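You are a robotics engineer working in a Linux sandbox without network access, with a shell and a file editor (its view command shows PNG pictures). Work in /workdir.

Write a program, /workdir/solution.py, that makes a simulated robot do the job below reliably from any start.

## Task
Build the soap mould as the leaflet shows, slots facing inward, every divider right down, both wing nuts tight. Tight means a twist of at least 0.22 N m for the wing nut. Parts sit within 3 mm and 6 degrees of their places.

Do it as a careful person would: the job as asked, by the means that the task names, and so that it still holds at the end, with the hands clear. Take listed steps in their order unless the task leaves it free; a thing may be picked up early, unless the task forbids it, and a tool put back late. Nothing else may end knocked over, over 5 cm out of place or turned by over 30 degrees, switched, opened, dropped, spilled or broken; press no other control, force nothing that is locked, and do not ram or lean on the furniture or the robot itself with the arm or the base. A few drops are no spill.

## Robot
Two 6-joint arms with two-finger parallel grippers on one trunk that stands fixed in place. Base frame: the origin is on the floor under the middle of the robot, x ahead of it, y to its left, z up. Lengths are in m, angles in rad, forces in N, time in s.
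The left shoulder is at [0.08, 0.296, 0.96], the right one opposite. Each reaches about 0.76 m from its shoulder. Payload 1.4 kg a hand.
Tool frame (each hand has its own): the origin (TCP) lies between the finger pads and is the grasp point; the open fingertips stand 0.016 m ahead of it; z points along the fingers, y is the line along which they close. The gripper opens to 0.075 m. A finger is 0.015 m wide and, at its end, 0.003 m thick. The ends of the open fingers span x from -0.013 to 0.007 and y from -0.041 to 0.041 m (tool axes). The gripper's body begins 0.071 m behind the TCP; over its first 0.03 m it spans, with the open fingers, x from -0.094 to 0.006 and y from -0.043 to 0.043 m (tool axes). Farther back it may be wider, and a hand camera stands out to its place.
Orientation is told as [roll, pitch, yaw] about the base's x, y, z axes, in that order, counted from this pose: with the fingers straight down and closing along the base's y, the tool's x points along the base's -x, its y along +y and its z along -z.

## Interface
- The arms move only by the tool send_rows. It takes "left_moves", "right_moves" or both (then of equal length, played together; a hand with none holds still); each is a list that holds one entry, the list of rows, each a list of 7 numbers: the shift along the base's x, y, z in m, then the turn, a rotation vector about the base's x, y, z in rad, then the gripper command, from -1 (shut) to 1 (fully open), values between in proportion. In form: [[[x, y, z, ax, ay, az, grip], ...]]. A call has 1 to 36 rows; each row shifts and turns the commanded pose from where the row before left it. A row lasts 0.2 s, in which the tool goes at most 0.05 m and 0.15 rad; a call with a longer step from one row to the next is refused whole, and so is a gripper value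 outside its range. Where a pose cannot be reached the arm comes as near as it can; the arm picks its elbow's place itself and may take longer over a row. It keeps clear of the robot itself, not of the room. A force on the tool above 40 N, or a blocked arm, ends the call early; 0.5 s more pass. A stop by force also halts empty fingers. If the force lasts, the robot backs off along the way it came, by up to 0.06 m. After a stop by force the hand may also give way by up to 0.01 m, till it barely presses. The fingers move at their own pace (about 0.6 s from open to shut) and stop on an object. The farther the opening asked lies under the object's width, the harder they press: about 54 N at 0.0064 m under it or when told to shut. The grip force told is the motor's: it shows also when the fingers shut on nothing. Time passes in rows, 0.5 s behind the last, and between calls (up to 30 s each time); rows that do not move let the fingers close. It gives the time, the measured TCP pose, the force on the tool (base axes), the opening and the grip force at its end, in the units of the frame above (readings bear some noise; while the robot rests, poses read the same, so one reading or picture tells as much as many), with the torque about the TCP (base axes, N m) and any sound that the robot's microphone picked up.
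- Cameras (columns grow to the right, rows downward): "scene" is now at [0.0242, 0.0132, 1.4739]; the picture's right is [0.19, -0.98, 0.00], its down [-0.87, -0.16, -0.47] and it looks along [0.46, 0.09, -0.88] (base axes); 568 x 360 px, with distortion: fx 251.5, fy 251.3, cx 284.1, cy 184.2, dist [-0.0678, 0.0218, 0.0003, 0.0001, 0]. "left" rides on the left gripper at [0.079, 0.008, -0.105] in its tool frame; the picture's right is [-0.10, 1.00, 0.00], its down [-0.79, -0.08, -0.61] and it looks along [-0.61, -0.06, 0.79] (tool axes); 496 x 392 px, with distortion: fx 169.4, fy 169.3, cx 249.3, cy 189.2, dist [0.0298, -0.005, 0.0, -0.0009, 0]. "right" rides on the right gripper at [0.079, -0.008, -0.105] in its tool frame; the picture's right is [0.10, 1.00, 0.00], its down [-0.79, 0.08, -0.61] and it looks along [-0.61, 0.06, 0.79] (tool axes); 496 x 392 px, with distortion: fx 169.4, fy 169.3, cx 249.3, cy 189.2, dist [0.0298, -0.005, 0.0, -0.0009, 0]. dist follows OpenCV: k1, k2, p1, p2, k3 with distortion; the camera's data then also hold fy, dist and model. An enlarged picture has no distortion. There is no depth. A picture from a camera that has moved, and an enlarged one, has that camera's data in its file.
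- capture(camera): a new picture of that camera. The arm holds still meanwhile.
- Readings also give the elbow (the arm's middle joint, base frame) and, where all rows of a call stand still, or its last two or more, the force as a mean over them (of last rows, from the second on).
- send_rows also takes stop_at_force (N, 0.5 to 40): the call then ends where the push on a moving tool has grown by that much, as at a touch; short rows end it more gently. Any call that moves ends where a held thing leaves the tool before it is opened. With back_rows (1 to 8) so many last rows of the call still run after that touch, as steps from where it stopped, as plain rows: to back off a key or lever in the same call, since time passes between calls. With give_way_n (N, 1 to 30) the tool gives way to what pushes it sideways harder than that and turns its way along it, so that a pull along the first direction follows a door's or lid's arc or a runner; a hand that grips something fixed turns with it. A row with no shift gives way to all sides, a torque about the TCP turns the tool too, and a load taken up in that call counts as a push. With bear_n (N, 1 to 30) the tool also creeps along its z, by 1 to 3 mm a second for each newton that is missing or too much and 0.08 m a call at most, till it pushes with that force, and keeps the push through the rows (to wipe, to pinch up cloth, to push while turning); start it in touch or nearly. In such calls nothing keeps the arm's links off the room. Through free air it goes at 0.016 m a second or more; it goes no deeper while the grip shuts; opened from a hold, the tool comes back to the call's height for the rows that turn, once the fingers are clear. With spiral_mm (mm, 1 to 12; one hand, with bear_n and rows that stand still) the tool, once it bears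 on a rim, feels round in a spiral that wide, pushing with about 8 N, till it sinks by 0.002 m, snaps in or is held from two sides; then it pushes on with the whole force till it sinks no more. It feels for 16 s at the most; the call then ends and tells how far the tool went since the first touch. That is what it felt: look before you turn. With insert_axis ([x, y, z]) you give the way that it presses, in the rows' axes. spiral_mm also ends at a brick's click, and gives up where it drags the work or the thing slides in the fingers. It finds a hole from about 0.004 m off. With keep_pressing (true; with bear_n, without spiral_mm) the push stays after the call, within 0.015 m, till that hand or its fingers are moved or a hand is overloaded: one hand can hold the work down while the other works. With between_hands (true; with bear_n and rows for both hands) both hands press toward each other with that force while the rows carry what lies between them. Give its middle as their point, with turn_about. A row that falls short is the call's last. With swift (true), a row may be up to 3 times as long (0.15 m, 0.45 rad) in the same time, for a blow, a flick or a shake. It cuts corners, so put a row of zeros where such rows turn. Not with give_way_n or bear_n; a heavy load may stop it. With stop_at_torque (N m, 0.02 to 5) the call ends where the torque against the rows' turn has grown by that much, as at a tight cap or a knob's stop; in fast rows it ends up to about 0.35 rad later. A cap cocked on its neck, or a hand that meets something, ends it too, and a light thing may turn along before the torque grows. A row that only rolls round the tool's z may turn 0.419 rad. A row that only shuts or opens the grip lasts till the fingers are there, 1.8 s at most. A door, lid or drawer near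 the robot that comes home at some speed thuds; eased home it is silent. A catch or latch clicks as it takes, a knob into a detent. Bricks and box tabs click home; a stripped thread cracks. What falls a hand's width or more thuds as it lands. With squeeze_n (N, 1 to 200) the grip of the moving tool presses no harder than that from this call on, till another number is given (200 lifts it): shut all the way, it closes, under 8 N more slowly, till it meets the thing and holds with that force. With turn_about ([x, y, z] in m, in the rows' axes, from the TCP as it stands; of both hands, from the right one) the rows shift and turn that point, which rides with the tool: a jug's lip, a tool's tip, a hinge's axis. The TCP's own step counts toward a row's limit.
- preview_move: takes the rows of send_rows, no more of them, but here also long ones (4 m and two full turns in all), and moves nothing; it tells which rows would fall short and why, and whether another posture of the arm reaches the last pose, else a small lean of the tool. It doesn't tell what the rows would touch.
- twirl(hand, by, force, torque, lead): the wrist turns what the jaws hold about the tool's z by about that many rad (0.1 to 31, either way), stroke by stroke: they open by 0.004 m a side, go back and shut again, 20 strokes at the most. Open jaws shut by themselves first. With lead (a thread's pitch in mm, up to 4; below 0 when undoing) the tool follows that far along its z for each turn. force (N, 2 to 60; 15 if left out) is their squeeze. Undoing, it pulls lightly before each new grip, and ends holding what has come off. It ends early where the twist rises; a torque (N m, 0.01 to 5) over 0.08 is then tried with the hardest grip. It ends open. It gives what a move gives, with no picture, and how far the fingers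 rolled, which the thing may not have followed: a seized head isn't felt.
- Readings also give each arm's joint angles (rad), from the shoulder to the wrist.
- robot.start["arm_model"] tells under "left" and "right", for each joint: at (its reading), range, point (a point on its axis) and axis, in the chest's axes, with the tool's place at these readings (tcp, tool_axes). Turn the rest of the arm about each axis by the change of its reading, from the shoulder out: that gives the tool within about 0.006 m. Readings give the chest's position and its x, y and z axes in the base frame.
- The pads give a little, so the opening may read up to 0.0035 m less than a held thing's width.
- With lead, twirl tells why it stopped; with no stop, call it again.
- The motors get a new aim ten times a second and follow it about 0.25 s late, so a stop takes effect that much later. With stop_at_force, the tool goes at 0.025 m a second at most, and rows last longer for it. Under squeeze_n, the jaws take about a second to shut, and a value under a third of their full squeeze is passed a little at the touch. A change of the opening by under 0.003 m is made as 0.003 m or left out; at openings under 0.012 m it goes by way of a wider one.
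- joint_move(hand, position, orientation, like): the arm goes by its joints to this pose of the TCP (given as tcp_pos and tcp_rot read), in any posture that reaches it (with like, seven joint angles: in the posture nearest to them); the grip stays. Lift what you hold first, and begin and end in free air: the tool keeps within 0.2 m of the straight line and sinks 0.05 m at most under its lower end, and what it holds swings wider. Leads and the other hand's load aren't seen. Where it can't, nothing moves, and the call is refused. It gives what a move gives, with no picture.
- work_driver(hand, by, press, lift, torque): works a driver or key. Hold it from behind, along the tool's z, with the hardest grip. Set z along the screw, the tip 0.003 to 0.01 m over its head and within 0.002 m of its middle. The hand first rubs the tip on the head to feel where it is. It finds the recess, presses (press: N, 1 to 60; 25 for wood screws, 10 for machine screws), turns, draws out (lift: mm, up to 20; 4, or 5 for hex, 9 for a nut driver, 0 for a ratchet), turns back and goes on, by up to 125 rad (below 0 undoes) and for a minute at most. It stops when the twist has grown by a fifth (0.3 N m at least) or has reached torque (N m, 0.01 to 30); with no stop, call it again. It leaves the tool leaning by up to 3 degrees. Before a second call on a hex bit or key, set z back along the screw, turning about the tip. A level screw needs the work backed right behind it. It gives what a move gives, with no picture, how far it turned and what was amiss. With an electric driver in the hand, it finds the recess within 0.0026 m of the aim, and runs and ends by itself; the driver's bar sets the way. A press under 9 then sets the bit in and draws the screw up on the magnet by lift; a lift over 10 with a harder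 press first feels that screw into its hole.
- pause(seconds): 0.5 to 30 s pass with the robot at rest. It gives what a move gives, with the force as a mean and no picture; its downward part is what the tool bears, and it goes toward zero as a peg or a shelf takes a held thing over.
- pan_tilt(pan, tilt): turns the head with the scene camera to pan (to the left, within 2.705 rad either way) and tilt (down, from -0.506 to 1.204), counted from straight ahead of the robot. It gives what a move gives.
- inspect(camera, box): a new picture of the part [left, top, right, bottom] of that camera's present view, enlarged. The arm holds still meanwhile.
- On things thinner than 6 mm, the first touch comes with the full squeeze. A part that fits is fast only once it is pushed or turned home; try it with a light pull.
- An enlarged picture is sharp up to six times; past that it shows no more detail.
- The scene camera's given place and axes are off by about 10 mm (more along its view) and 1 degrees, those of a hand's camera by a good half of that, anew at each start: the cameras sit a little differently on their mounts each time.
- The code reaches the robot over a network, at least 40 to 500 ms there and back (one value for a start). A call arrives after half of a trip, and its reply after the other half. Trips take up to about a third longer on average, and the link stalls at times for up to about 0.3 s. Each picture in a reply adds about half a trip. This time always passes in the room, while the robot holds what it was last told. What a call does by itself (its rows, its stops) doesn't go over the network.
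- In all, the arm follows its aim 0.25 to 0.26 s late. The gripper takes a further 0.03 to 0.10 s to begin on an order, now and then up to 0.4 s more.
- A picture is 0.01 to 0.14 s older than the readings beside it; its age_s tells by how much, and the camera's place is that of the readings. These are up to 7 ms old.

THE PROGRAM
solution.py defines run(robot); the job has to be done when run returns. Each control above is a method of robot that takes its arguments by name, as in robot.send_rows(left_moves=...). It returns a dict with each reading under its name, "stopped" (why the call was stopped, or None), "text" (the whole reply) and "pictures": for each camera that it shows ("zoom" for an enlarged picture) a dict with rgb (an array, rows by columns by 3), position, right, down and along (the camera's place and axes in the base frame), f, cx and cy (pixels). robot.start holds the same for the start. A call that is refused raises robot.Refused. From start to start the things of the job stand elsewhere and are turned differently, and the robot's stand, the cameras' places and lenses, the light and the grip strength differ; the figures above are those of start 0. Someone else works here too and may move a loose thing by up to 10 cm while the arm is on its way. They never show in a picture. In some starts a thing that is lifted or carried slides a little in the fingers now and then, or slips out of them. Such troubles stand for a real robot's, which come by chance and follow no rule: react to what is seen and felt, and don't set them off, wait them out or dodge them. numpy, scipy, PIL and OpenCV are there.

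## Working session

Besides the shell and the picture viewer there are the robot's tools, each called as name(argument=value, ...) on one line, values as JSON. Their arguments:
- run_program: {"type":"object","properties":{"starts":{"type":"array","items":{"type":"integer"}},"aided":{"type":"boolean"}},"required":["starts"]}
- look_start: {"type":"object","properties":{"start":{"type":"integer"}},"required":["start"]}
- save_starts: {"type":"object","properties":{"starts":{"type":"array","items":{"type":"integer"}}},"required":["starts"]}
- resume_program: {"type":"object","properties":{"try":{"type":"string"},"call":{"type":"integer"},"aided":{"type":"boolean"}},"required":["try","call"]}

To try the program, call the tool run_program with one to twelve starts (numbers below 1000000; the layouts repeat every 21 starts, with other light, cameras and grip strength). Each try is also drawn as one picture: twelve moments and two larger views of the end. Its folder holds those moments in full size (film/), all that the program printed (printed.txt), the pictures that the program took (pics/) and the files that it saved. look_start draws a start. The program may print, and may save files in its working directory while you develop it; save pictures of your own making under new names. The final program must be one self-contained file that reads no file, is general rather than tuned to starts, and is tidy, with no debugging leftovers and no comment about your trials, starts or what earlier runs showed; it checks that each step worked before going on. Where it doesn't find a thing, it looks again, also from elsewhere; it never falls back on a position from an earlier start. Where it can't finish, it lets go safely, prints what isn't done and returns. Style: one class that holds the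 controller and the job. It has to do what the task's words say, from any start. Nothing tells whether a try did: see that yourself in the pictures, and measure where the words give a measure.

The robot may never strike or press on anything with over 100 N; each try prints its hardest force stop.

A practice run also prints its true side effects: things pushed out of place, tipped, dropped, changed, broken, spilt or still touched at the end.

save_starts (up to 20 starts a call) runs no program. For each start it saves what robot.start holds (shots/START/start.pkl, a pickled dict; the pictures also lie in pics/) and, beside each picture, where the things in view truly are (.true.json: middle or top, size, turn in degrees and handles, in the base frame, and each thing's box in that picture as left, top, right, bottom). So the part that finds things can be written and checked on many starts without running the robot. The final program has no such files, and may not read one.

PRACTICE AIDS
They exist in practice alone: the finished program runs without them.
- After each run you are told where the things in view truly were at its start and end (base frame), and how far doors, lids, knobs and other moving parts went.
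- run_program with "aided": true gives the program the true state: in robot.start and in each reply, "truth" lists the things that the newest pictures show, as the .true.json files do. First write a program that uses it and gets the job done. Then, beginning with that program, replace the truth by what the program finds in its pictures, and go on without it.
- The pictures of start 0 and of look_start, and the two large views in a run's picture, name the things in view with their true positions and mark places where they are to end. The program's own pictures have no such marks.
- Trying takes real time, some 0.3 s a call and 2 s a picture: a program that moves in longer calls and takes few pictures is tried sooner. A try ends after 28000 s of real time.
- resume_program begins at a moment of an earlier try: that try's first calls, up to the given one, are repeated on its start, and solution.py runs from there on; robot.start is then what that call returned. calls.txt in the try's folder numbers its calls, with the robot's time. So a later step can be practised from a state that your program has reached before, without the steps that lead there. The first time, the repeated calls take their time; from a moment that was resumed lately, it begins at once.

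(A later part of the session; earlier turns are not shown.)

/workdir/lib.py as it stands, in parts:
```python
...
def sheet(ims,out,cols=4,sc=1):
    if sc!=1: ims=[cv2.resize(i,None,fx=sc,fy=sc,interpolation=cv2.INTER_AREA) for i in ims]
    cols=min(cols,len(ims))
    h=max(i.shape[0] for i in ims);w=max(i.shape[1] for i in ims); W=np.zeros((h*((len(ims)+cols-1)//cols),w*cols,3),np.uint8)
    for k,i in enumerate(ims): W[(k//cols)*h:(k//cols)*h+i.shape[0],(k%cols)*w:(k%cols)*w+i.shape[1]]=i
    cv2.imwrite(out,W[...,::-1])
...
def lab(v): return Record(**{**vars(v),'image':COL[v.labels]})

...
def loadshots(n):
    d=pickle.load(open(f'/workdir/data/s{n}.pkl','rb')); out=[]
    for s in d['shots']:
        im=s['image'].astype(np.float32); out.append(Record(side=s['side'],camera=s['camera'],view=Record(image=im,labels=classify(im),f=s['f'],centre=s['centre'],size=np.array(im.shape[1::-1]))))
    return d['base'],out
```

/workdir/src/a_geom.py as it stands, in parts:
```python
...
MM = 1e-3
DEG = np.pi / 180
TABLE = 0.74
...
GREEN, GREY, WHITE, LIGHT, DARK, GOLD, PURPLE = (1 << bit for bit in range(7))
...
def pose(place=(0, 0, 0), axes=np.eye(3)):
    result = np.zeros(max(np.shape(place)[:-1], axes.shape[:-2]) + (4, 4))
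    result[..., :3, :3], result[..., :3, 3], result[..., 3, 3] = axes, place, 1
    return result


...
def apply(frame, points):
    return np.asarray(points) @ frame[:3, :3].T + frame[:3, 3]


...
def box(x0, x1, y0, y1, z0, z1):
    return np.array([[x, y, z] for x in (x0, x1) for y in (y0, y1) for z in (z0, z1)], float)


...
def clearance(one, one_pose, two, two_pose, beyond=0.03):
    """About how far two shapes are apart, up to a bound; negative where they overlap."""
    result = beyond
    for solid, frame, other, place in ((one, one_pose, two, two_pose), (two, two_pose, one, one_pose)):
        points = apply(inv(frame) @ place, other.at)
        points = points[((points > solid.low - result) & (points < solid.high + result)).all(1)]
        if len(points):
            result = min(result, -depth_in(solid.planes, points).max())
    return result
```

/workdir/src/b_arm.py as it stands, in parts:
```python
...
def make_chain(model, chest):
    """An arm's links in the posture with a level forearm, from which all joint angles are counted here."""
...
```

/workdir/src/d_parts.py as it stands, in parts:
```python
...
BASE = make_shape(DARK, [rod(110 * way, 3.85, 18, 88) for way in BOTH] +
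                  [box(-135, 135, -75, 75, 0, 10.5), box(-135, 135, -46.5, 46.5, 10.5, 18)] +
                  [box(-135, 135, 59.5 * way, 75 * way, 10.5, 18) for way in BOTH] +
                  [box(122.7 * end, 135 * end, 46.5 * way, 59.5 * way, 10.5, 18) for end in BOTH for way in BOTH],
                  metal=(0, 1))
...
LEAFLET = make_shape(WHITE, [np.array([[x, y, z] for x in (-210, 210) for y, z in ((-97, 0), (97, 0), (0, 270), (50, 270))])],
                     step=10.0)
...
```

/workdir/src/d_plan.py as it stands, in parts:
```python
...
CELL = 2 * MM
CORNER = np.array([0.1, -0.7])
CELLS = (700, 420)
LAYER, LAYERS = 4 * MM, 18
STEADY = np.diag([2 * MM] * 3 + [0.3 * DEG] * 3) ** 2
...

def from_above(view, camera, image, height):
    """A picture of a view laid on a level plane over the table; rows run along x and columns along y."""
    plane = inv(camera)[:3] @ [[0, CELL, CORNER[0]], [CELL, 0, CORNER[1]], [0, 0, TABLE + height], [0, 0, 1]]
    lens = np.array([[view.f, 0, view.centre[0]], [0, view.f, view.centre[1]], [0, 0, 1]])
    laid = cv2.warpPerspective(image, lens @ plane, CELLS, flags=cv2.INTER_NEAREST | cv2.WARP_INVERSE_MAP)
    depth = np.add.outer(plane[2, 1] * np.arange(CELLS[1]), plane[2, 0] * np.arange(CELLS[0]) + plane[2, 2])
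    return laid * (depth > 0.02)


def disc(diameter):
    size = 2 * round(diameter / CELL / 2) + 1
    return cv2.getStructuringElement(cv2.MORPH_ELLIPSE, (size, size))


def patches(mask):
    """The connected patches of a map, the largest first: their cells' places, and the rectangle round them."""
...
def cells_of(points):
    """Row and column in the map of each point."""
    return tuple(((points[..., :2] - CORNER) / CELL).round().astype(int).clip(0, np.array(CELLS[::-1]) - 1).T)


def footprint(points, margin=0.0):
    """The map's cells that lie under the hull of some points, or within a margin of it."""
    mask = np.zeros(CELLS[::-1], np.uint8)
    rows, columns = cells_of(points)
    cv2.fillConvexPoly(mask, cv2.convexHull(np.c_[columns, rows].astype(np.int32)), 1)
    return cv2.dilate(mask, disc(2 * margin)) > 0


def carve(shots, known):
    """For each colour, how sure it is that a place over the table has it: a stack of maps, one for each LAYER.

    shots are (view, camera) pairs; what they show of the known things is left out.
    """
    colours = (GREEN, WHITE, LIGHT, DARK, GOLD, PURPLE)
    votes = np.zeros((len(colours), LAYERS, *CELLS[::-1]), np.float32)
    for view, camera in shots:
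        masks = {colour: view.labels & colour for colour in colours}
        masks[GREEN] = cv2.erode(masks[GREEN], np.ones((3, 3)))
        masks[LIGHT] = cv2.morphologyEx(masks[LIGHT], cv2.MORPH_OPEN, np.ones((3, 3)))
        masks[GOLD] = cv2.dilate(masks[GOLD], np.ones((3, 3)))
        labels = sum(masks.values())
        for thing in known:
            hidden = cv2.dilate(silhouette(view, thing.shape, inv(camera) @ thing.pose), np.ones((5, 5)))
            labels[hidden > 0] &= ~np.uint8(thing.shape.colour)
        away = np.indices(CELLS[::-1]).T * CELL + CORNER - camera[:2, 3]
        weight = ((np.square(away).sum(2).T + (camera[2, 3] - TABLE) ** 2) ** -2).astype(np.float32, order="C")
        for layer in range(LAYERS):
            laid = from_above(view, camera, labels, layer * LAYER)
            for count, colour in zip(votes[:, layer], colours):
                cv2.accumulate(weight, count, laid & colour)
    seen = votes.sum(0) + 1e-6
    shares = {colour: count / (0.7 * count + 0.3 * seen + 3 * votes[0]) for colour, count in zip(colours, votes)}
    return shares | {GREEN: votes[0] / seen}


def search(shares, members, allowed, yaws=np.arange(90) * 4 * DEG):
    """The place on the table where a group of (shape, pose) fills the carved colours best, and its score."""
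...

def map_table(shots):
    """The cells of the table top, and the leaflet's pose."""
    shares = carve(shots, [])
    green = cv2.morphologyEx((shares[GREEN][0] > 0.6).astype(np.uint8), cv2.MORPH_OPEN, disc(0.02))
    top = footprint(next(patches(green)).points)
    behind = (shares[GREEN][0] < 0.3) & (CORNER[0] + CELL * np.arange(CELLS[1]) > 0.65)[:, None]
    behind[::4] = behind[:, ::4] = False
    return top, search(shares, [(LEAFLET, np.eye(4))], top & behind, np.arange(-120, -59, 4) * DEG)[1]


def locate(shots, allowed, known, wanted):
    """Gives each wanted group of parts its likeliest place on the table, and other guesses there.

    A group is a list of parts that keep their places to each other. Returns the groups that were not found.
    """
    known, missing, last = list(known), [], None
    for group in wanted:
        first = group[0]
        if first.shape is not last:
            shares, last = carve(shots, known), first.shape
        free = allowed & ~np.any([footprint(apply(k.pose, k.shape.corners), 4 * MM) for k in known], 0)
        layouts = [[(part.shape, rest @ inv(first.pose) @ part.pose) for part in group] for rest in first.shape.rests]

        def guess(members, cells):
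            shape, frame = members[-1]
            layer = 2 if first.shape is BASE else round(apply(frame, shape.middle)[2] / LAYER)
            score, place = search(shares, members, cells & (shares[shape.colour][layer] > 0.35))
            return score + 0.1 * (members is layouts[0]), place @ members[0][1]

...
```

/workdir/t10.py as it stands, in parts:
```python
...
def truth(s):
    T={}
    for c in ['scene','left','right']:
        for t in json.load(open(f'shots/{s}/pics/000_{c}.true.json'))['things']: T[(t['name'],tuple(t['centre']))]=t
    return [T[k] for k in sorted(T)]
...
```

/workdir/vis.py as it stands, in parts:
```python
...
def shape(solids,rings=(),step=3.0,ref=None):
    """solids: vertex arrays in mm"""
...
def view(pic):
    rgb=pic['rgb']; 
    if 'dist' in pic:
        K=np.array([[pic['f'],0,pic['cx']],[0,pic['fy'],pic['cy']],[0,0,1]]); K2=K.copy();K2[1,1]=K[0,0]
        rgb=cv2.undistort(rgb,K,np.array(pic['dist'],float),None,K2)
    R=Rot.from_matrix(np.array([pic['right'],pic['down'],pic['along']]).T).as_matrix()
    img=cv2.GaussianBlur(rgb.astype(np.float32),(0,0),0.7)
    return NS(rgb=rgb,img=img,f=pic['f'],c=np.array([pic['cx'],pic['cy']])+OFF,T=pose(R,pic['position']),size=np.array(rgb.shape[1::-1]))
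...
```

```bash
cd /workdir && cat models.py t13.py t10.py mont.py; ls data runs v | head -100
```

```text
from lib import *
def base(L=135,W=75,H=18,gd=10,gl=122.7,g0=46.5,g1=59.5,sx=110.5,sr=4,sh=88):
    s=[rod(sx,sr,H,sh),rod(-sx,sr,H,sh),box(-L,L,-W,W,0,gd),box(-L,L,-g0,g0,gd,H)]
    for a in(1,-1):
        s+=[box(-L,L,a*g1,a*W,gd,H),box(a*gl,a*L,g0,g1,gd,H),box(a*gl,a*L,-g0,-g1,gd,H)]
    return dict(colour=DARK,solids=s,metal=(0,1))
def side(L=122,H=48,t=2,b=8,c0=2.5,c1=44.5,c2=49.5,e0=86,e1=97,w=6):
    s=[box(-L,L,-w,t,0,H),box(-L,L,t,w,0,b)]
    for a in(1,-1): s+=[box(a*u,a*v,t,w,b,H) for u,v in((c0,c1),(c2,e0),(e1,L))]
    return dict(colour=LIGHT,solids=s)
def end(L=50,H=40,t=1,c=2.5,w=5): return dict(colour=LIGHT,solids=[box(-L,L,-w,t,0,H),box(-L,-c,t,w,0,H),box(c,L,t,w,0,H)])
def longdiv(L=90,H=36,b=18,c0=2.5,c1=42,c2=47,w=2):
    return dict(colour=WHITE,solids=[box(-L,L,-w,w,0,b)]+[box(a*u,a*v,-w,w,b,H) for a in(1,-1) for u,v in((c0,c1),(c2,L))])
def cross(L=50,H=40,b=18,c=2.5,tw=15,T=54,w=2):
    return dict(colour=PURPLE,solids=[box(-L,L,-w,w,b,H),box(-L,-c,-w,w,0,b),box(c,L,-w,w,0,b),box(-tw,tw,-w,w,H,T)])
def bar(L=68,W=9,H=16,b=6,l=60,r=4.6):
    return dict(colour=DARK,solids=[box(-L,L,-W,W,b,H),box(-L,-l,-W,W,0,b),box(l,L,-W,W,0,b)],rings=[(H,r,1)])
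def nut(r=7.5,h=10,hr=4,t=1.5,x0=7,z0=1.5,x1=12,z1=4,x2=19,z2=13,x3=18.5,z3=19,x4=13,z4=19.5,x5=6,z5=9):
    w=[(x0,z0),(x1,z1),(x2,z2),(x3,z3),(x4,z4),(x5,z5)]
    return dict(colour=GOLD,solids=[rod(0,r,0,h)]+[np.array([[a*x,y,z] for x,z in w for y in(-t,t)]) for a in(1,-1)],rings=[(h,hr,1),(0,hr,-1)])
from lib import *
import lib
from t10 import truth
import time,sys
ims=[]
NAME={'long mould side':SIDE,'short mould end':END,'clamp bar':BAR,'wing nut':NUT,'divider block':BLOCK,'mould base':BASE}
for n in map(int,sys.argv[1:]):
    base,shots=loadshots(n); t=time.time(); sh=[(s.view,s.camera) for s in shots]
    top,leaf=map_table(sh); O=[]; lib.DEBUG=lambda *a:O.append(a[2])
    P=lambda S,T=np.eye(4):Record(shape=S,pose=T)
    known=[P(LEAFLET,leaf),P(BASE,base)]
    wanted=[[P(*m) for m in RACK]]+[[P(S)] for S in (SIDE,SIDE,BAR,BAR,END,END,NUT,NUT)]
    miss=locate(sh,cv2.erode(top.astype(np.uint8),disc(.016))>0,known,wanted)
    img=np.zeros(CELLS[::-1]+(3,),np.uint8); img[top]=(0,70,0); out=''
    for p in known+sum(wanted,[]): img[footprint(apply(p.pose,p.shape.corners))]=COL[p.shape.colour]
    for g,o in zip(wanted,O):
        S,T=g[0].shape,g[0].pose
        tr=min([t for t in truth(n) if NAME.get(t['name']) is S] or [dict(centre=[0,0],yaw=0)],key=lambda t:norm(T[:2,3]-t['centre'][:2]))
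        out+=f" {S.name.split()[-1]} {o} d{norm(apply(T,S.middle)[:2]-tr['centre'][:2])*1e3:.0f} a{wrap(yaw_of(T)/DEG-tr['yaw']-90*(S is BAR),180):.0f};"
    print(n,round(time.time()-t,1),len(miss),leaf[:2,3],round(yaw_of(leaf)/DEG),out); ims.append(img[::-1,::-1])
sheet(ims,'v/m.png',4,0.5)
from lib import *
import json
from dev import rpy
np.set_printoptions(precision=3,suppress=True,linewidth=200)
def truth(s):
    T={}
    for c in ['scene','left','right']:
        for t in json.load(open(f'shots/{s}/pics/000_{c}.true.json'))['things']: T[(t['name'],tuple(t['centre']))]=t
    return [T[k] for k in sorted(T)]
if __name__=='__main__':
 for s in range(20):
    d=pickle.load(open(f'shots/{s}/start.pkl','rb')); ch={k:make_chain(d['arm_model'][k],np.array(d['chest position'])) for k in('left','right')}
    if s<1:
      for k in ch:
        H=pose(d[k+'_tcp_pos'],rpy(d[k+'_tcp_rot'])); q,m=inverse(ch[k],H); print(q+STRAIGHT,d[k+'_joint angles'],m,gap(forward(ch[k],q)[0],H),ch[k].limits.ravel())
    line=''
    for t in truth(s):
        n=t['name']
        if n not in('long mould side','short mould end','clamp bar','long divider','cross divider'): continue
        yaw=np.radians(t['yaw']+(90 if n=='clamp bar' else 0)); half={'long mould side':.06,'short mould end':.03,'clamp bar':.04,'long divider':.06,'cross divider':.0}[n]
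        P=level(t['centre'][0],t['centre'][1],t['foot_top_z'][1]-0.002,yaw); best=None
        for slop in (0,15,30,45,60):
          for tl in (0,10,20,30,40,50):
            G=np.array([P@pose((x,0,0),turn(UP*(f+sl*slop*DEG))@turn([0,a*tl*DEG,0])@FINGERS_DOWN) for x in(-half,0,half) for f in(0,np.pi) for a in(1,-1) for sl in(1,-1)])
            U=G.copy();U[:,2,3]+=0.04
            m=max(np.minimum(inverse(c,G)[1],inverse(c,U)[1]).max() for c in ch.values())
            if m>0.08: best=(slop,tl);break
          if best:break
        if best is None or best[0]>0 or best[1]>20: line+=f" {n.split()[0]}-{n.split()[-1]}{t['centre'][:2]}:{best}"
    print(s,line)
import sys
from PIL import Image, ImageDraw
def mont(files,out,cols=3,scale=1.0):
    ims=[Image.open(f).convert('RGB') for f in files]
    ims=[i.resize((int(i.width*scale),int(i.height*scale)),Image.LANCZOS) for i in ims]
    w=max(i.width for i in ims);h=max(i.height for i in ims)
    W=Image.new('RGB',(w*cols,h*((len(ims)+cols-1)//cols)))
    for k,i in enumerate(ims):
        ImageDraw.Draw(i).text((2,2),files[k].split('/')[-1],fill=(255,255,0))
        W.paste(i,((k%cols)*w,(k//cols)*h))
    W.save(out)
if __name__=='__main__':
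    mont(sys.argv[4:],sys.argv[1],int(sys.argv[2]),float(sys.argv[3]))
data:
cal.pkl
e2.pkl
p1.pkl
p2_484.pkl
p2_509.pkl
p3.pkl
s0.pkl
s1.pkl
s10.pkl
s13.pkl
s16.pkl
s17.pkl
s9.pkl

runs:
002_start1
003_start0
004_start0
005_start0
005_start2
006_start0
007_start0
008_start0
009_start0
010_start2
010_start5
011_start0
011_start10
012_start0
012_start10
013_start0
014_start0
014_start1
014_start13
014_start16
014_start17
014_start9

v:
m.png
m2.png
p.png
scenes0.png
scenes1.png
```

View /workdir/start0/pics/000_scene.png

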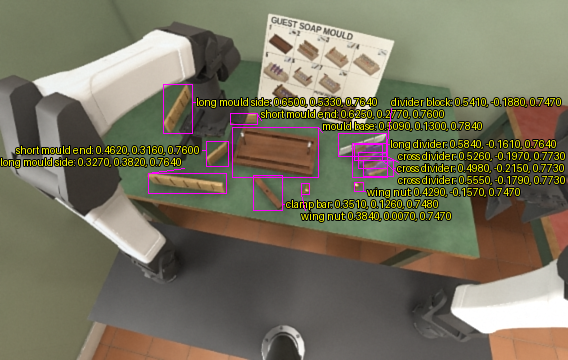

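```bash
cd /workdir && export OMP_NUM_THREADS=1 OPENBLAS_NUM_THREADS=1 && python3 - <<'E'
from t10 import *
ab={'long mould side':'S','short mould end':'E','clamp bar':'B','long divider':'L','cross divider':None,'wing nut':'N','divider block':'K','mould base':'M'}
for s in range(20):
    print(s,' '.join(f"{ab[t['name']]}({t['centre'][0]*100:.0f},{t['centre'][1]*100:.0f},{t['yaw']+(90 if t['name']=='clamp bar' else 0):.0f})" for t in truth(s) if ab.get(t['name'])))
print(truth(0)[0])
E
```

```text
0 B(35,13,229) B(54,41,96) K(54,-19,-58) L(58,-16,-58) S(33,38,92) S(65,53,178) M(51,13,-90) E(46,32,-31) E(62,28,-76) N(38,1,160) N(43,-16,-32)
1 B(30,-11,123) B(50,32,51) K(35,-38,-120) L(40,-41,-120) S(31,28,-84) S(37,21,84) M(51,-9,-113) E(44,19,66) E(46,9,173) N(30,-50,-168) N(30,-27,98)
2 B(30,4,62) B(48,30,179) K(48,-23,-106) L(53,-25,-106) S(33,45,-87) S(38,37,90) M(48,4,-67) E(46,24,172) E(53,40,175) N(32,-10,31) N(36,-26,-178)
3 B(37,10,72) B(56,43,77) K(53,-26,-64) L(58,-24,-64) S(35,49,87) S(40,33,-83) M(56,7,100) E(51,31,-157) E(62,28,-60) N(34,-31,-109) N(42,-9,-81)
4 B(42,-9,265) B(71,42,59) K(53,-16,-74) L(58,-15,-74) S(39,48,93) S(46,38,84) M(58,18,94) E(43,18,106) E(55,38,59) N(33,-12,136) N(44,3,110)
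5 B(33,-0,239) B(59,33,65) K(48,-41,-104) L(53,-42,-104) S(32,24,81) S(40,25,-109) M(49,-12,94) E(50,11,-91) E(63,16,-51) N(31,-30,149) N(32,-16,-92)
6 B(41,4,-27) B(56,48,-3) K(53,-25,-70) L(58,-24,-70) S(42,42,-94) S(58,38,-178) M(61,12,99) E(40,16,69) E(56,30,-9) N(41,-20,-159) N(46,-6,33)
7 B(36,-9,109) B(60,27,264) K(52,-33,-74) L(57,-32,-74) S(32,32,102) S(56,16,1) M(53,-6,-100) E(33,8,48) E(48,23,35) N(37,-39,176) N(37,-50,-147)
8 B(30,1,266) B(65,37,74) L(60,-19,-123) S(33,28,-106) S(41,41,86) M(47,13,90) E(51,34,-178) E(66,48,-177) N(40,-9,40) N(42,-22,72)
9 B(37,12,121) B(52,42,97) K(56,-18,-72) L(61,-17,-72) S(39,42,-106) S(46,39,93) M(55,11,84) E(64,44,95) E(72,38,93) N(41,-29,-153) N(42,-15,78)
10 B(42,14,-85) B(68,20,138) L(68,-37,-96) S(47,29,-94) S(53,24,95) M(46,-11,-92) E(40,30,65) E(69,8,-113) N(50,-37,-165) N(51,-50,151)
11 B(40,9,78) B(71,34,254) K(51,-23,-66) L(56,-21,-66) S(42,39,-79) S(55,46,81) M(65,6,-85) E(47,1,106) E(50,23,-5) N(40,-15,-10) N(40,-29,117)
12 B(31,-2,84) B(51,37,-35) K(36,-24,-104) L(41,-26,-104) S(26,23,-97) S(51,27,-178) M(47,6,-74) E(49,50,-167) E(63,44,88) N(26,-14,-119) N(32,-13,138)
13 B(57,46,-88) B(63,1,-5) K(52,-14,-64) L(56,-12,-64) S(43,42,99) S(51,50,87) M(50,15,9) E(63,33,-73) E(69,53,-101) N(36,-8,27) N(37,-21,77)
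14 B(35,10,152) B(64,47,181) K(52,-16,-82) L(57,-16,-82) S(34,40,-115) S(46,46,103) M(52,11,-85) E(54,38,62) E(68,18,-90) N(39,-6,106) N(40,-21,142)
15 B(37,-2,64) B(53,34,96) K(48,-36,-95) L(53,-36,-95) S(34,36,-105) S(42,33,96) M(55,-6,63) E(34,13,-170) E(57,18,-161) N(34,-26,65) N(36,-46,131)
16 B(47,8,-70) B(65,31,-84) K(51,-26,-61) L(55,-23,-61) S(45,30,68) S(56,38,82) M(61,2,-90) E(71,39,99) E(72,18,102) N(39,-28,-32) N(44,-10,163)
17 B(34,-10,103) B(71,20,255) K(57,-35,-117) L(61,-37,-117) S(32,22,104) S(41,28,85) M(54,-6,-95) E(48,38,79) E(55,12,30) N(34,-33,82) N(38,-23,127)
18 B(37,30,226) B(44,21,180) K(27,-28,-110) L(32,-30,-110) S(24,35,-108) S(53,40,84) M(45,0,-72) E(28,3,117) E(35,49,-119) N(27,-42,-176) N(27,-13,160)
19 B(34,20,197) B(70,34,134) K(47,-31,-70) L(52,-29,-70) S(46,32,93) S(55,50,163) M(51,2,-90) E(32,34,-137) E(59,25,-59) N(33,-20,157) N(36,-2,110)
{'name': 'clamp bar', 'centre': [0.351, 0.126, 0.748], 'size': [0.018, 0.136, 0.016], 'yaw': 139.0, 'tilt': 0, 'foot_top_z': [0.74, 0.756], 'box': [487, 164, 508, 211]}
```

```bash
cd /workdir && export OMP_NUM_THREADS=1 OPENBLAS_NUM_THREADS=1 && python3 - <<'E'
from lib import *
d=pickle.load(open('shots/0/start.pkl','rb'))
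c=make_chain(d['arm_model']['left'],np.array(d['chest position']))
print(c.points, c.tool, c.limits, sep='\n')
print(d.keys())
print(d['text'][:300])
E
cat runs/014_start0/printed.txt | tail -20; tail -5 runs/014_start0/calls.txt; ls runs/004_start0/pics | head -50
```

```text
[[0.06 0.3  0.92]
 [0.08 0.3  0.96]
 [0.08 0.3  1.22]
 [0.33 0.3  1.28]
 [0.4  0.3  1.28]
 [0.4  0.3  1.28]]
[[-0.   -0.    1.    0.57]
 [ 0.    1.    0.    0.3 ]
 [-1.    0.   -0.    1.24]
 [ 0.    0.    0.    1.  ]]
[[-3.02  2.58]
 [-1.54  2.06]
 [-1.54  1.48]
 [-1.54  1.54]
 [-1.54  1.54]
 [-2.06  2.06]]
dict_keys(['stopped', 'text', 'time', 'left_tcp_pos', 'left_tcp_rot', 'left_ft_force', 'left_torque', 'left_gripper_width', 'left_gripper_force', 'left_joint angles', 'left_elbow', 'right_tcp_pos', 'right_tcp_rot', 'right_ft_force', 'right_torque', 'right_gripper_width', 'right_gripper_force', 'right_joint angles', 'right_elbow', 'chest position', 'chest axes', 'head pan, tilt', 'pictures', 'arm_model'])
time: 0.0
left_tcp_pos: [0.319, 0.2318, 0.9821]
left_tcp_rot: [0.0, 0.002, 0.0]
left_ft_force: [-0.1, -0.3, 0.0]
left_torque: [0.02, -0.01, 0.0]
left_gripper_width: 0.075
left_gripper_force: 0.2
left_joint angles: [0.222, 0.148, 0.0, 1.658, 1.337, 1.571, 0.222]
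left_elbow: [0.1168, 0.2869, 1.221]
ri
cal 9 [511.57 118.72] 88.14049100926425 [1.22 0.84 2.91 1.26 2.75 1.04] [[-1.77  0.56 -0.52 -1.09  1.8   1.17 -0.12  0.12  0.04 -0.24  0.06 -0.  ]
 [ 0.08  0.62 -0.19  0.87 -3.38 -2.15 -0.4   0.32  0.1   0.21  0.05 -0.09]]
62 85.7 s inspect
63 88.6 s send_rows
64 88.8 s capture
65 89.2 s inspect
66 93.7 s send_rows
000_left.json
000_left.png
000_right.json
000_right.png
000_scene.json
000_scene.png
040_left.json
040_left.png
041_zoom.json
041_zoom.png
042_zoom.json
042_zoom.png
044_zoom.json
044_zoom.png
046_left.json
046_left.png
047_zoom.json
047_zoom.png
048_zoom.json
048_zoom.png
049_zoom.json
049_zoom.png
051_left.json
051_left.png
052_zoom.json
052_zoom.png
053_zoom.json
053_zoom.png
055_zoom.json
055_zoom.png
057_left.json
057_left.png
058_zoom.json
058_zoom.png
059_zoom.json
059_zoom.png
063_right.json
063_right.png
064_zoom.json
064_zoom.png
065_zoom.json
065_zoom.png
068_right.json
068_right.png
069_zoom.json
069_zoom.png
071_right.json
071_right.png
072_zoom.json
072_zoom.png
```

```bash
cd /workdir && export OMP_NUM_THREADS=1 OPENBLAS_NUM_THREADS=1 && python3 - <<'E'
import re
s=open('src/d_plan.py').read()
s=s.replace("""            labels[hidden > 0] &= ~np.uint8(thing.shape.colour)
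""","""            labels[hidden > 0] &= ~np.uint8(thing.shape.colour | GOLD)
""")
s=s.replace('''    """The cells of the table top, and the leaflet's pose."""''','''    """The cells of the table top that do not lie under or behind the leaflet, and the leaflet's pose."""''')
s=s.replace("""    return top, search(shares, [(LEAFLET, np.eye(4))], top & behind, np.arange(-120, -59, 4) * DEG)[1]
""","""    leaflet = search(shares, [(LEAFLET, np.eye(4))], top & behind, np.arange(-120, -59, 4) * DEG)[1]
    top[cells_of(np.array([FARTHEST, 0]))[0]:] = False
    return top & ~footprint(apply(leaflet, box(-0.21, 0.21, -0.095, 0.4, 0, 0))), leaflet
""")
s=s.replace("LAYER, LAYERS =","FARTHEST = 0.82\nLAYER, LAYERS =")
s=s.replace("4 * MM) for k in known]","8 * MM) for k in known]")
open('src/d_plan.py','w').write(s)
s=open('src/a_geom.py').read()
s=s.replace("""    result = beyond
    for solid""","""    result = beyond
    apart = norm(apply(one_pose, one.middle) - apply(two_pose, two.middle))
    if apart > beyond + norm(one.high - one.middle) + norm(two.high - two.middle):
        return result
    for solid""")
open('src/a_geom.py','w').write(s)
E
python3 t13.py 0 1 9 10 13 16 17
```

```text
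0 6.2 0 [0.79  0.002] -101  block [0.403] d19 a-2; side [0.653 0.243 0.293] d9 a-1; side [0.437 0.284 0.284] d21 a-1; bar [0.779 0.618 0.738] d7 a-2; bar [0.521 0.442 0.445] d18 a-2; end [0.629 0.451 0.43 ] d15 a-1; end [0.574 0.393 0.385] d12 a-3; nut [0.638 0.343] d7 a-4; nut [0.412 0.278] d14 a2;
1 5.7 0 [ 0.772 -0.054] -99  block [0.398] d29 a-3; side [0.53  0.213 0.235] d18 a-2; side [0.497 0.207 0.224] d17 a-2; bar [0.635 0.515 0.693] d26 a-2; bar [0.532 0.499 0.547] d13 a-3; end [0.56  0.329 0.333] d21 a-2; end [0.547 0.204 0.216] d17 a-2; nut [0.516 0.317] d18 a-17; nut [0.448 0.33 ] d30 a2;
9 5.6 0 [0.816 0.054] -81  block [0.308] d16 a2; side [0.558 0.278 0.239] d13 a1; side [0.446 0.24  0.226] d16 a0; bar [0.431 0.415 0.479] d10 a-0; bar [0.422 0.403 0.448] d12 a-1; end [0.442 0.276 0.256] d17 a-1; end [0.417 0.311 0.312] d15 a-5; nut [0.483 0.29 ] d20 a7; nut [0.373 0.228] d17 a16;
10 5.7 0 [ 0.832 -0.102] -92  block [0.325] d731 a83; side [0.441 0.26  0.266] d5 a0; side [0.473 0.213 0.215] d1 a0; bar [0.657 0.518 0.51 ] d2 a2; bar [0.519 0.458 0.456] d10 a-3; end [0.636 0.319 0.333] d1 a-1; end [0.542 0.286 0.253] d5 a2; nut [0.568 0.312] d4 a0; nut [0.516 0.394] d2 a0;
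13 5.8 0 [0.858 0.05 ] -97  block [0.426] d16 a2; side [0.52  0.245 0.259] d12 a0; side [0.504 0.235 0.259] d9 a2; bar [0.709 0.582 0.732] d19 a0; bar [0.552 0.498 0.458] d8 a-3; end [0.611 0.376 0.365] d10 a3; end [0.577 0.313 0.346] d6 a-2; nut [0.54  0.316] d15 a4; nut [0.526 0.337] d15 a8;
16 6.3 0 [0.896 0.158] -88  block [0.339] d21 a0; side [0.508 0.232 0.227] d13 a2; side [0.466 0.239 0.245] d12 a2; bar [0.699 0.577 0.699] d8 a1; bar [0.526 0.397 0.433] d13 a4; end [0.61 0.34 0.35] d12 a1; end [0.555 0.337 0.322] d15 a8; nut [0.388 0.237] d10 a-23; nut [0.382 0.221] d3 a6;
17 6.5 0 [ 0.786 -0.14 ] -89  block [0.346] d5 a-2; side [0.474 0.202 0.205] d3 a1; side [0.455 0.227 0.234] d4 a1; bar [0.663 0.512 0.668] d2 a0; bar [0.478 0.374 0.406] d436 a-14; end [0.834 0.225 0.202] d7 a-2; end [0.561 0.396 0.431] d266 a-19; nut [0.503 0.351] d5 a-9; nut [0.467 0.293] d4 a-2;
```

```bash
cd /workdir && export OMP_NUM_THREADS=1 OPENBLAS_NUM_THREADS=1 && cat > t14.py <<'E'
from lib import *
import sys
base,shots=loadshots(int(sys.argv[1]))
ims=[s.view.image.astype(np.uint8) for s in (shots[0],shots[1],shots[2],shots[8])]
ims.append(cv2.imread('v/m.png')[...,::-1])
sheet(ims,'v/m2.png',3,1)
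E
python3 t13.py 17 >/dev/null; python3 t14.py 17
```

```text
(no output)
```

View /workdir/v/m2.png

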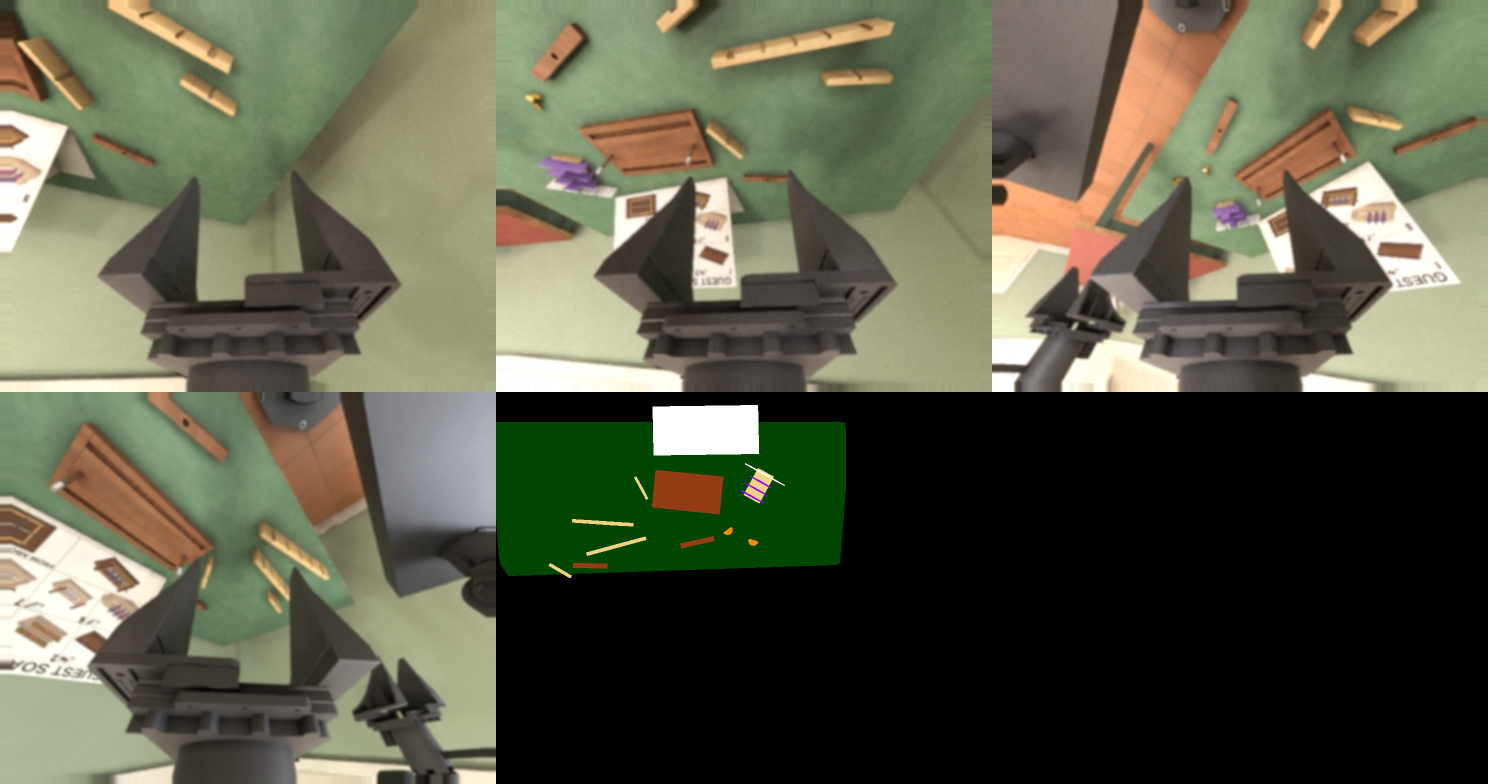

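```bash
cd /workdir && export OMP_NUM_THREADS=1 OPENBLAS_NUM_THREADS=1 && python3 - <<'E'
s=open('src/d_plan.py').read()
a=s.index('def from_above'); b=s.index('def disc')
s=s[:a]+'''def map_to_view(view, camera, height):
    """The homography from a level map over the table, whose rows run along x and columns along y, to a view."""
    plane = inv(camera)[:3] @ [[0, CELL, CORNER[0]], [CELL, 0, CORNER[1]], [0, 0, TABLE + height], [0, 0, 1]]
    return np.array([[view.f, 0, view.centre[0]], [0, view.f, view.centre[1]], [0, 0, 1]]) @ plane


def from_above(view, camera, image, height):
    """A picture of a view laid on a level map."""
    mapping = map_to_view(view, camera, height)
    laid = cv2.warpPerspective(image, mapping, CELLS, flags=cv2.INTER_NEAREST | cv2.WARP_INVERSE_MAP)
    depth = np.add.outer(mapping[2, 1] * np.arange(CELLS[1]), mapping[2, 0] * np.arange(CELLS[0]) + mapping[2, 2])
    return laid * (depth > 0.02)


'''+s[b:]
s=s.replace('''def carve(shots, known):''','''def carve(shots, known=(), top=None):''')
s=s.replace("what they show of the known things is left out.","what they show of the known things, or beside the table top, is left out.")
s=s.replace('''        for thing in known:
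            hidden''','''        if top is not None:
            ground = cv2.warpPerspective(top.astype(np.uint8), map_to_view(view, camera, 0), tuple(view.size))
            labels[ground == 0] &= GREEN
        for thing in known:
            hidden''')
s=s.replace("carve(shots, [])","carve(shots)")
s=s.replace('''    """The cells of the table top that do not lie under or behind the leaflet, and the leaflet's pose."""''','''    """The cells of the table top, and the leaflet's pose."""''')
s=s.replace('''    leaflet = search(shares, [(LEAFLET, np.eye(4))], top & behind, np.arange(-120, -59, 4) * DEG)[1]
    top[cells_of(np.array([FARTHEST, 0]))[0]:] = False
    return top & ~footprint(apply(leaflet, box(-0.21, 0.21, -0.095, 0.4, 0, 0))), leaflet
''','''    leaflet = search(shares, [(LEAFLET, np.eye(4))], top & behind, np.arange(-120, -59, 4) * DEG)[1]
    return cv2.erode(top.astype(np.uint8), disc(0.024)) > 0, leaflet
''')
s=s.replace("def locate(shots, allowed, known, wanted):","def locate(shots, top, allowed, known, wanted):").replace("carve(shots, known), first","carve(shots, known, top), first")
s=s.replace("FARTHEST = 0.82\n","")
open('src/d_plan.py','w').write(s)
s=open('t13.py').read()
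s=s.replace("locate(sh,cv2.erode(top.astype(np.uint8),disc(.016))>0,known,wanted)","locate(sh,top,top&footprint(box(0,.8,-1,1,0,0))&~footprint(apply(leaf,box(-.21,.21,-.1,.4,0,0))),known,wanted)")
open('t13.py','w').write(s)
E
python3 t13.py 0 1 9 10 13 16 17 | sed 's/\[[^]]*\]//g'
```

```text
0 5.0 0  -101  block  d19 a-2; side  d9 a-1; side  d21 a-1; bar  d7 a-2; bar  d18 a-2; end  d15 a-1; end  d12 a-3; nut  d7 a-4; nut  d14 a2;
1 4.4 0  -99  block  d29 a-3; side  d18 a-2; side  d17 a-2; bar  d26 a-2; bar  d13 a-3; end  d21 a-2; end  d17 a-2; nut  d18 a-17; nut  d30 a2;
9 4.4 0  -81  block  d16 a2; side  d13 a1; side  d16 a0; bar  d12 a-0; bar  d12 a-1; end  d17 a-1; end  d15 a-5; nut  d20 a7; nut  d17 a16;
10 4.4 0  -92  block  d731 a83; side  d5 a0; side  d1 a0; bar  d2 a2; bar  d10 a-3; end  d1 a-1; end  d5 a2; nut  d4 a0; nut  d2 a0;
13 4.7 0  -97  block  d16 a2; side  d12 a0; side  d9 a2; bar  d19 a0; bar  d8 a-3; end  d10 a3; end  d6 a-2; nut  d15 a4; nut  d15 a8;
16 5.0 0  -88  block  d21 a0; side  d13 a2; side  d12 a2; bar  d8 a1; bar  d13 a4; end  d12 a1; end  d15 a8; nut  d10 a-23; nut  d3 a6;
17 4.9 0  -89  block  d5 a-2; side  d3 a1; side  d4 a1; bar  d2 a0; bar  d116 a-12; end  d7 a-2; end  d261 a-6; nut  d5 a-9; nut  d4 a-2;
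```

```bash
cd /workdir && export OMP_NUM_THREADS=1 OPENBLAS_NUM_THREADS=1 && python3 t13.py 17; python3 - <<'E'
from lib import *
base,shots=loadshots(17)
sh=[(s.view,s.camera) for s in shots]
top,leaf=map_table(sh)
S=carve(sh,[Record(shape=LEAFLET,pose=leaf),Record(shape=BASE,pose=base)],top)
g=lambda m:(np.dstack([m,m,top*.3+m*.7]).clip(0,1)*255).astype(np.uint8)[::-1,::-1]
sheet([g(S[DARK][2]),g(S[LIGHT][5]),cv2.resize(cv2.imread('v/m.png')[...,::-1],None,fx=2,fy=2),lab(shots[8].view).image],'v/m2.png',2,0.8)
E
```

```text
17 5.3 0 [ 0.786 -0.14 ] -89  block [0.346] d5 a-2; side [0.474 0.202 0.205] d3 a1; side [0.455 0.227 0.234] d4 a1; bar [0.663 0.512 0.668] d2 a0; bar [0.644 0.507 0.519] d116 a-12; end [0.834 0.225 0.202] d7 a-2; end [0.562 0.383 0.351] d261 a-6; nut [0.503 0.351] d5 a-9; nut [0.467 0.293] d4 a-2;
```

View /workdir/v/m2.png

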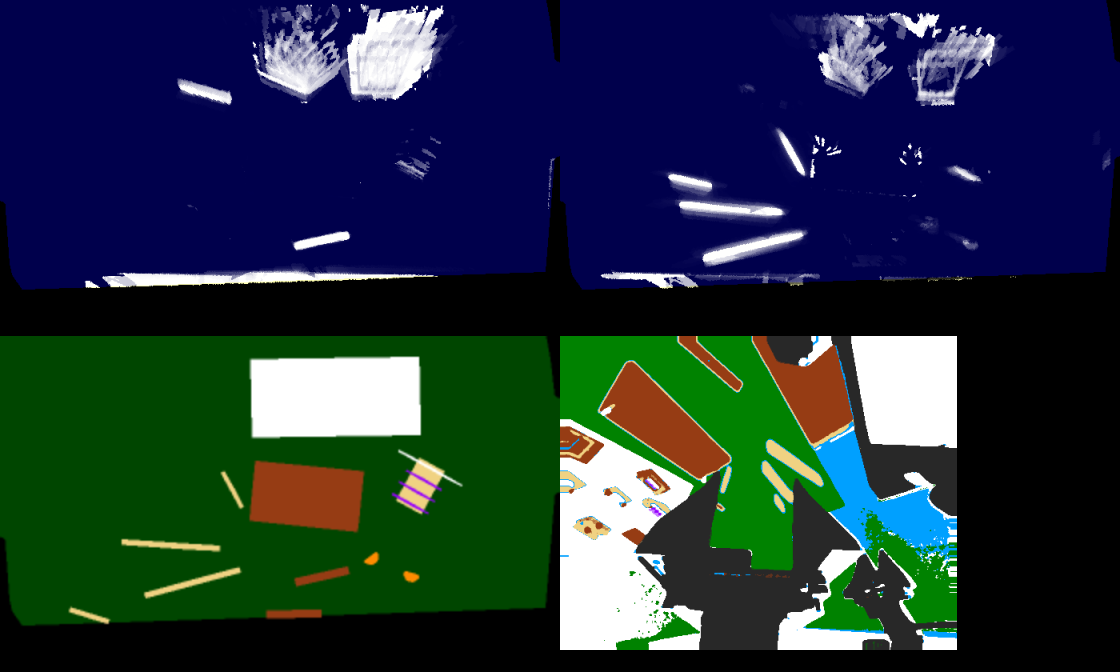

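```bash
cd /workdir && export OMP_NUM_THREADS=1 OPENBLAS_NUM_THREADS=1 && python3 - <<'E'
s=open('src/d_plan.py').read()
a=s.index('def map_table'); b=s.index('def locate')
s=s[:a]+'''def map_table(shots):
    """The cells of the table top, and the leaflet's pose."""
    shares = carve(shots)
    green = cv2.morphologyEx((shares[GREEN][0] > 0.6).astype(np.uint8), cv2.MORPH_OPEN, disc(0.02))
    points = next(patches(green)).points
    behind = footprint(points) & (shares[GREEN][0] < 0.3) & footprint(box(0.65, 1, -1, 1, 0, 0))
    behind[::4] = behind[:, ::4] = False
    leaflet = search(shares, [(LEAFLET, np.eye(4))], behind, np.arange(-120, -59, 4) * DEG)[1]
    top = np.zeros_like(green)
    top[cells_of(points)] = 1
    top = cv2.morphologyEx(np.pad(top, 60), cv2.MORPH_CLOSE, disc(0.2))[60:-60, 60:-60]
    return cv2.erode(top, disc(0.016)) > 0, leaflet


'''+s[b:]
open('src/d_plan.py','w').write(s)
E
python3 t13.py 0 1 9 10 13 16 17 | sed 's/\[[^]]*\]//g'
```

```text
0 5.3 0  -101  block  d19 a-2; side  d9 a-1; side  d21 a-1; bar  d7 a-2; bar  d18 a-2; end  d15 a-1; end  d12 a-3; nut  d7 a-4; nut  d14 a2;
1 4.9 0  -99  block  d29 a-3; side  d18 a-2; side  d17 a-2; bar  d26 a-2; bar  d13 a-3; end  d21 a-2; end  d17 a-2; nut  d18 a-17; nut  d30 a2;
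9 5.2 0  -81  block  d16 a2; side  d13 a1; side  d16 a0; bar  d12 a-0; bar  d12 a-1; end  d17 a-1; end  d15 a-5; nut  d20 a7; nut  d17 a16;
10 5.2 0  -92  block  d731 a83; side  d5 a0; side  d1 a0; bar  d2 a2; bar  d10 a-3; end  d1 a-1; end  d6 a1; nut  d4 a0; nut  d2 a0;
13 5.4 0  -97  block  d16 a2; side  d12 a0; side  d9 a2; bar  d19 a0; bar  d8 a-3; end  d10 a3; end  d6 a-2; nut  d15 a4; nut  d15 a8;
16 5.3 0  -88  block  d21 a0; side  d13 a2; side  d12 a2; bar  d8 a1; bar  d13 a4; end  d15 a8; end  d12 a6; nut  d10 a-23; nut  d7 a-29;
17 5.1 0  -89  block  d5 a-2; side  d3 a1; side  d4 a1; bar  d2 a0; bar  d9 a-4; end  d7 a-2; end  d6 a0; nut  d5 a-9; nut  d4 a-2;
```

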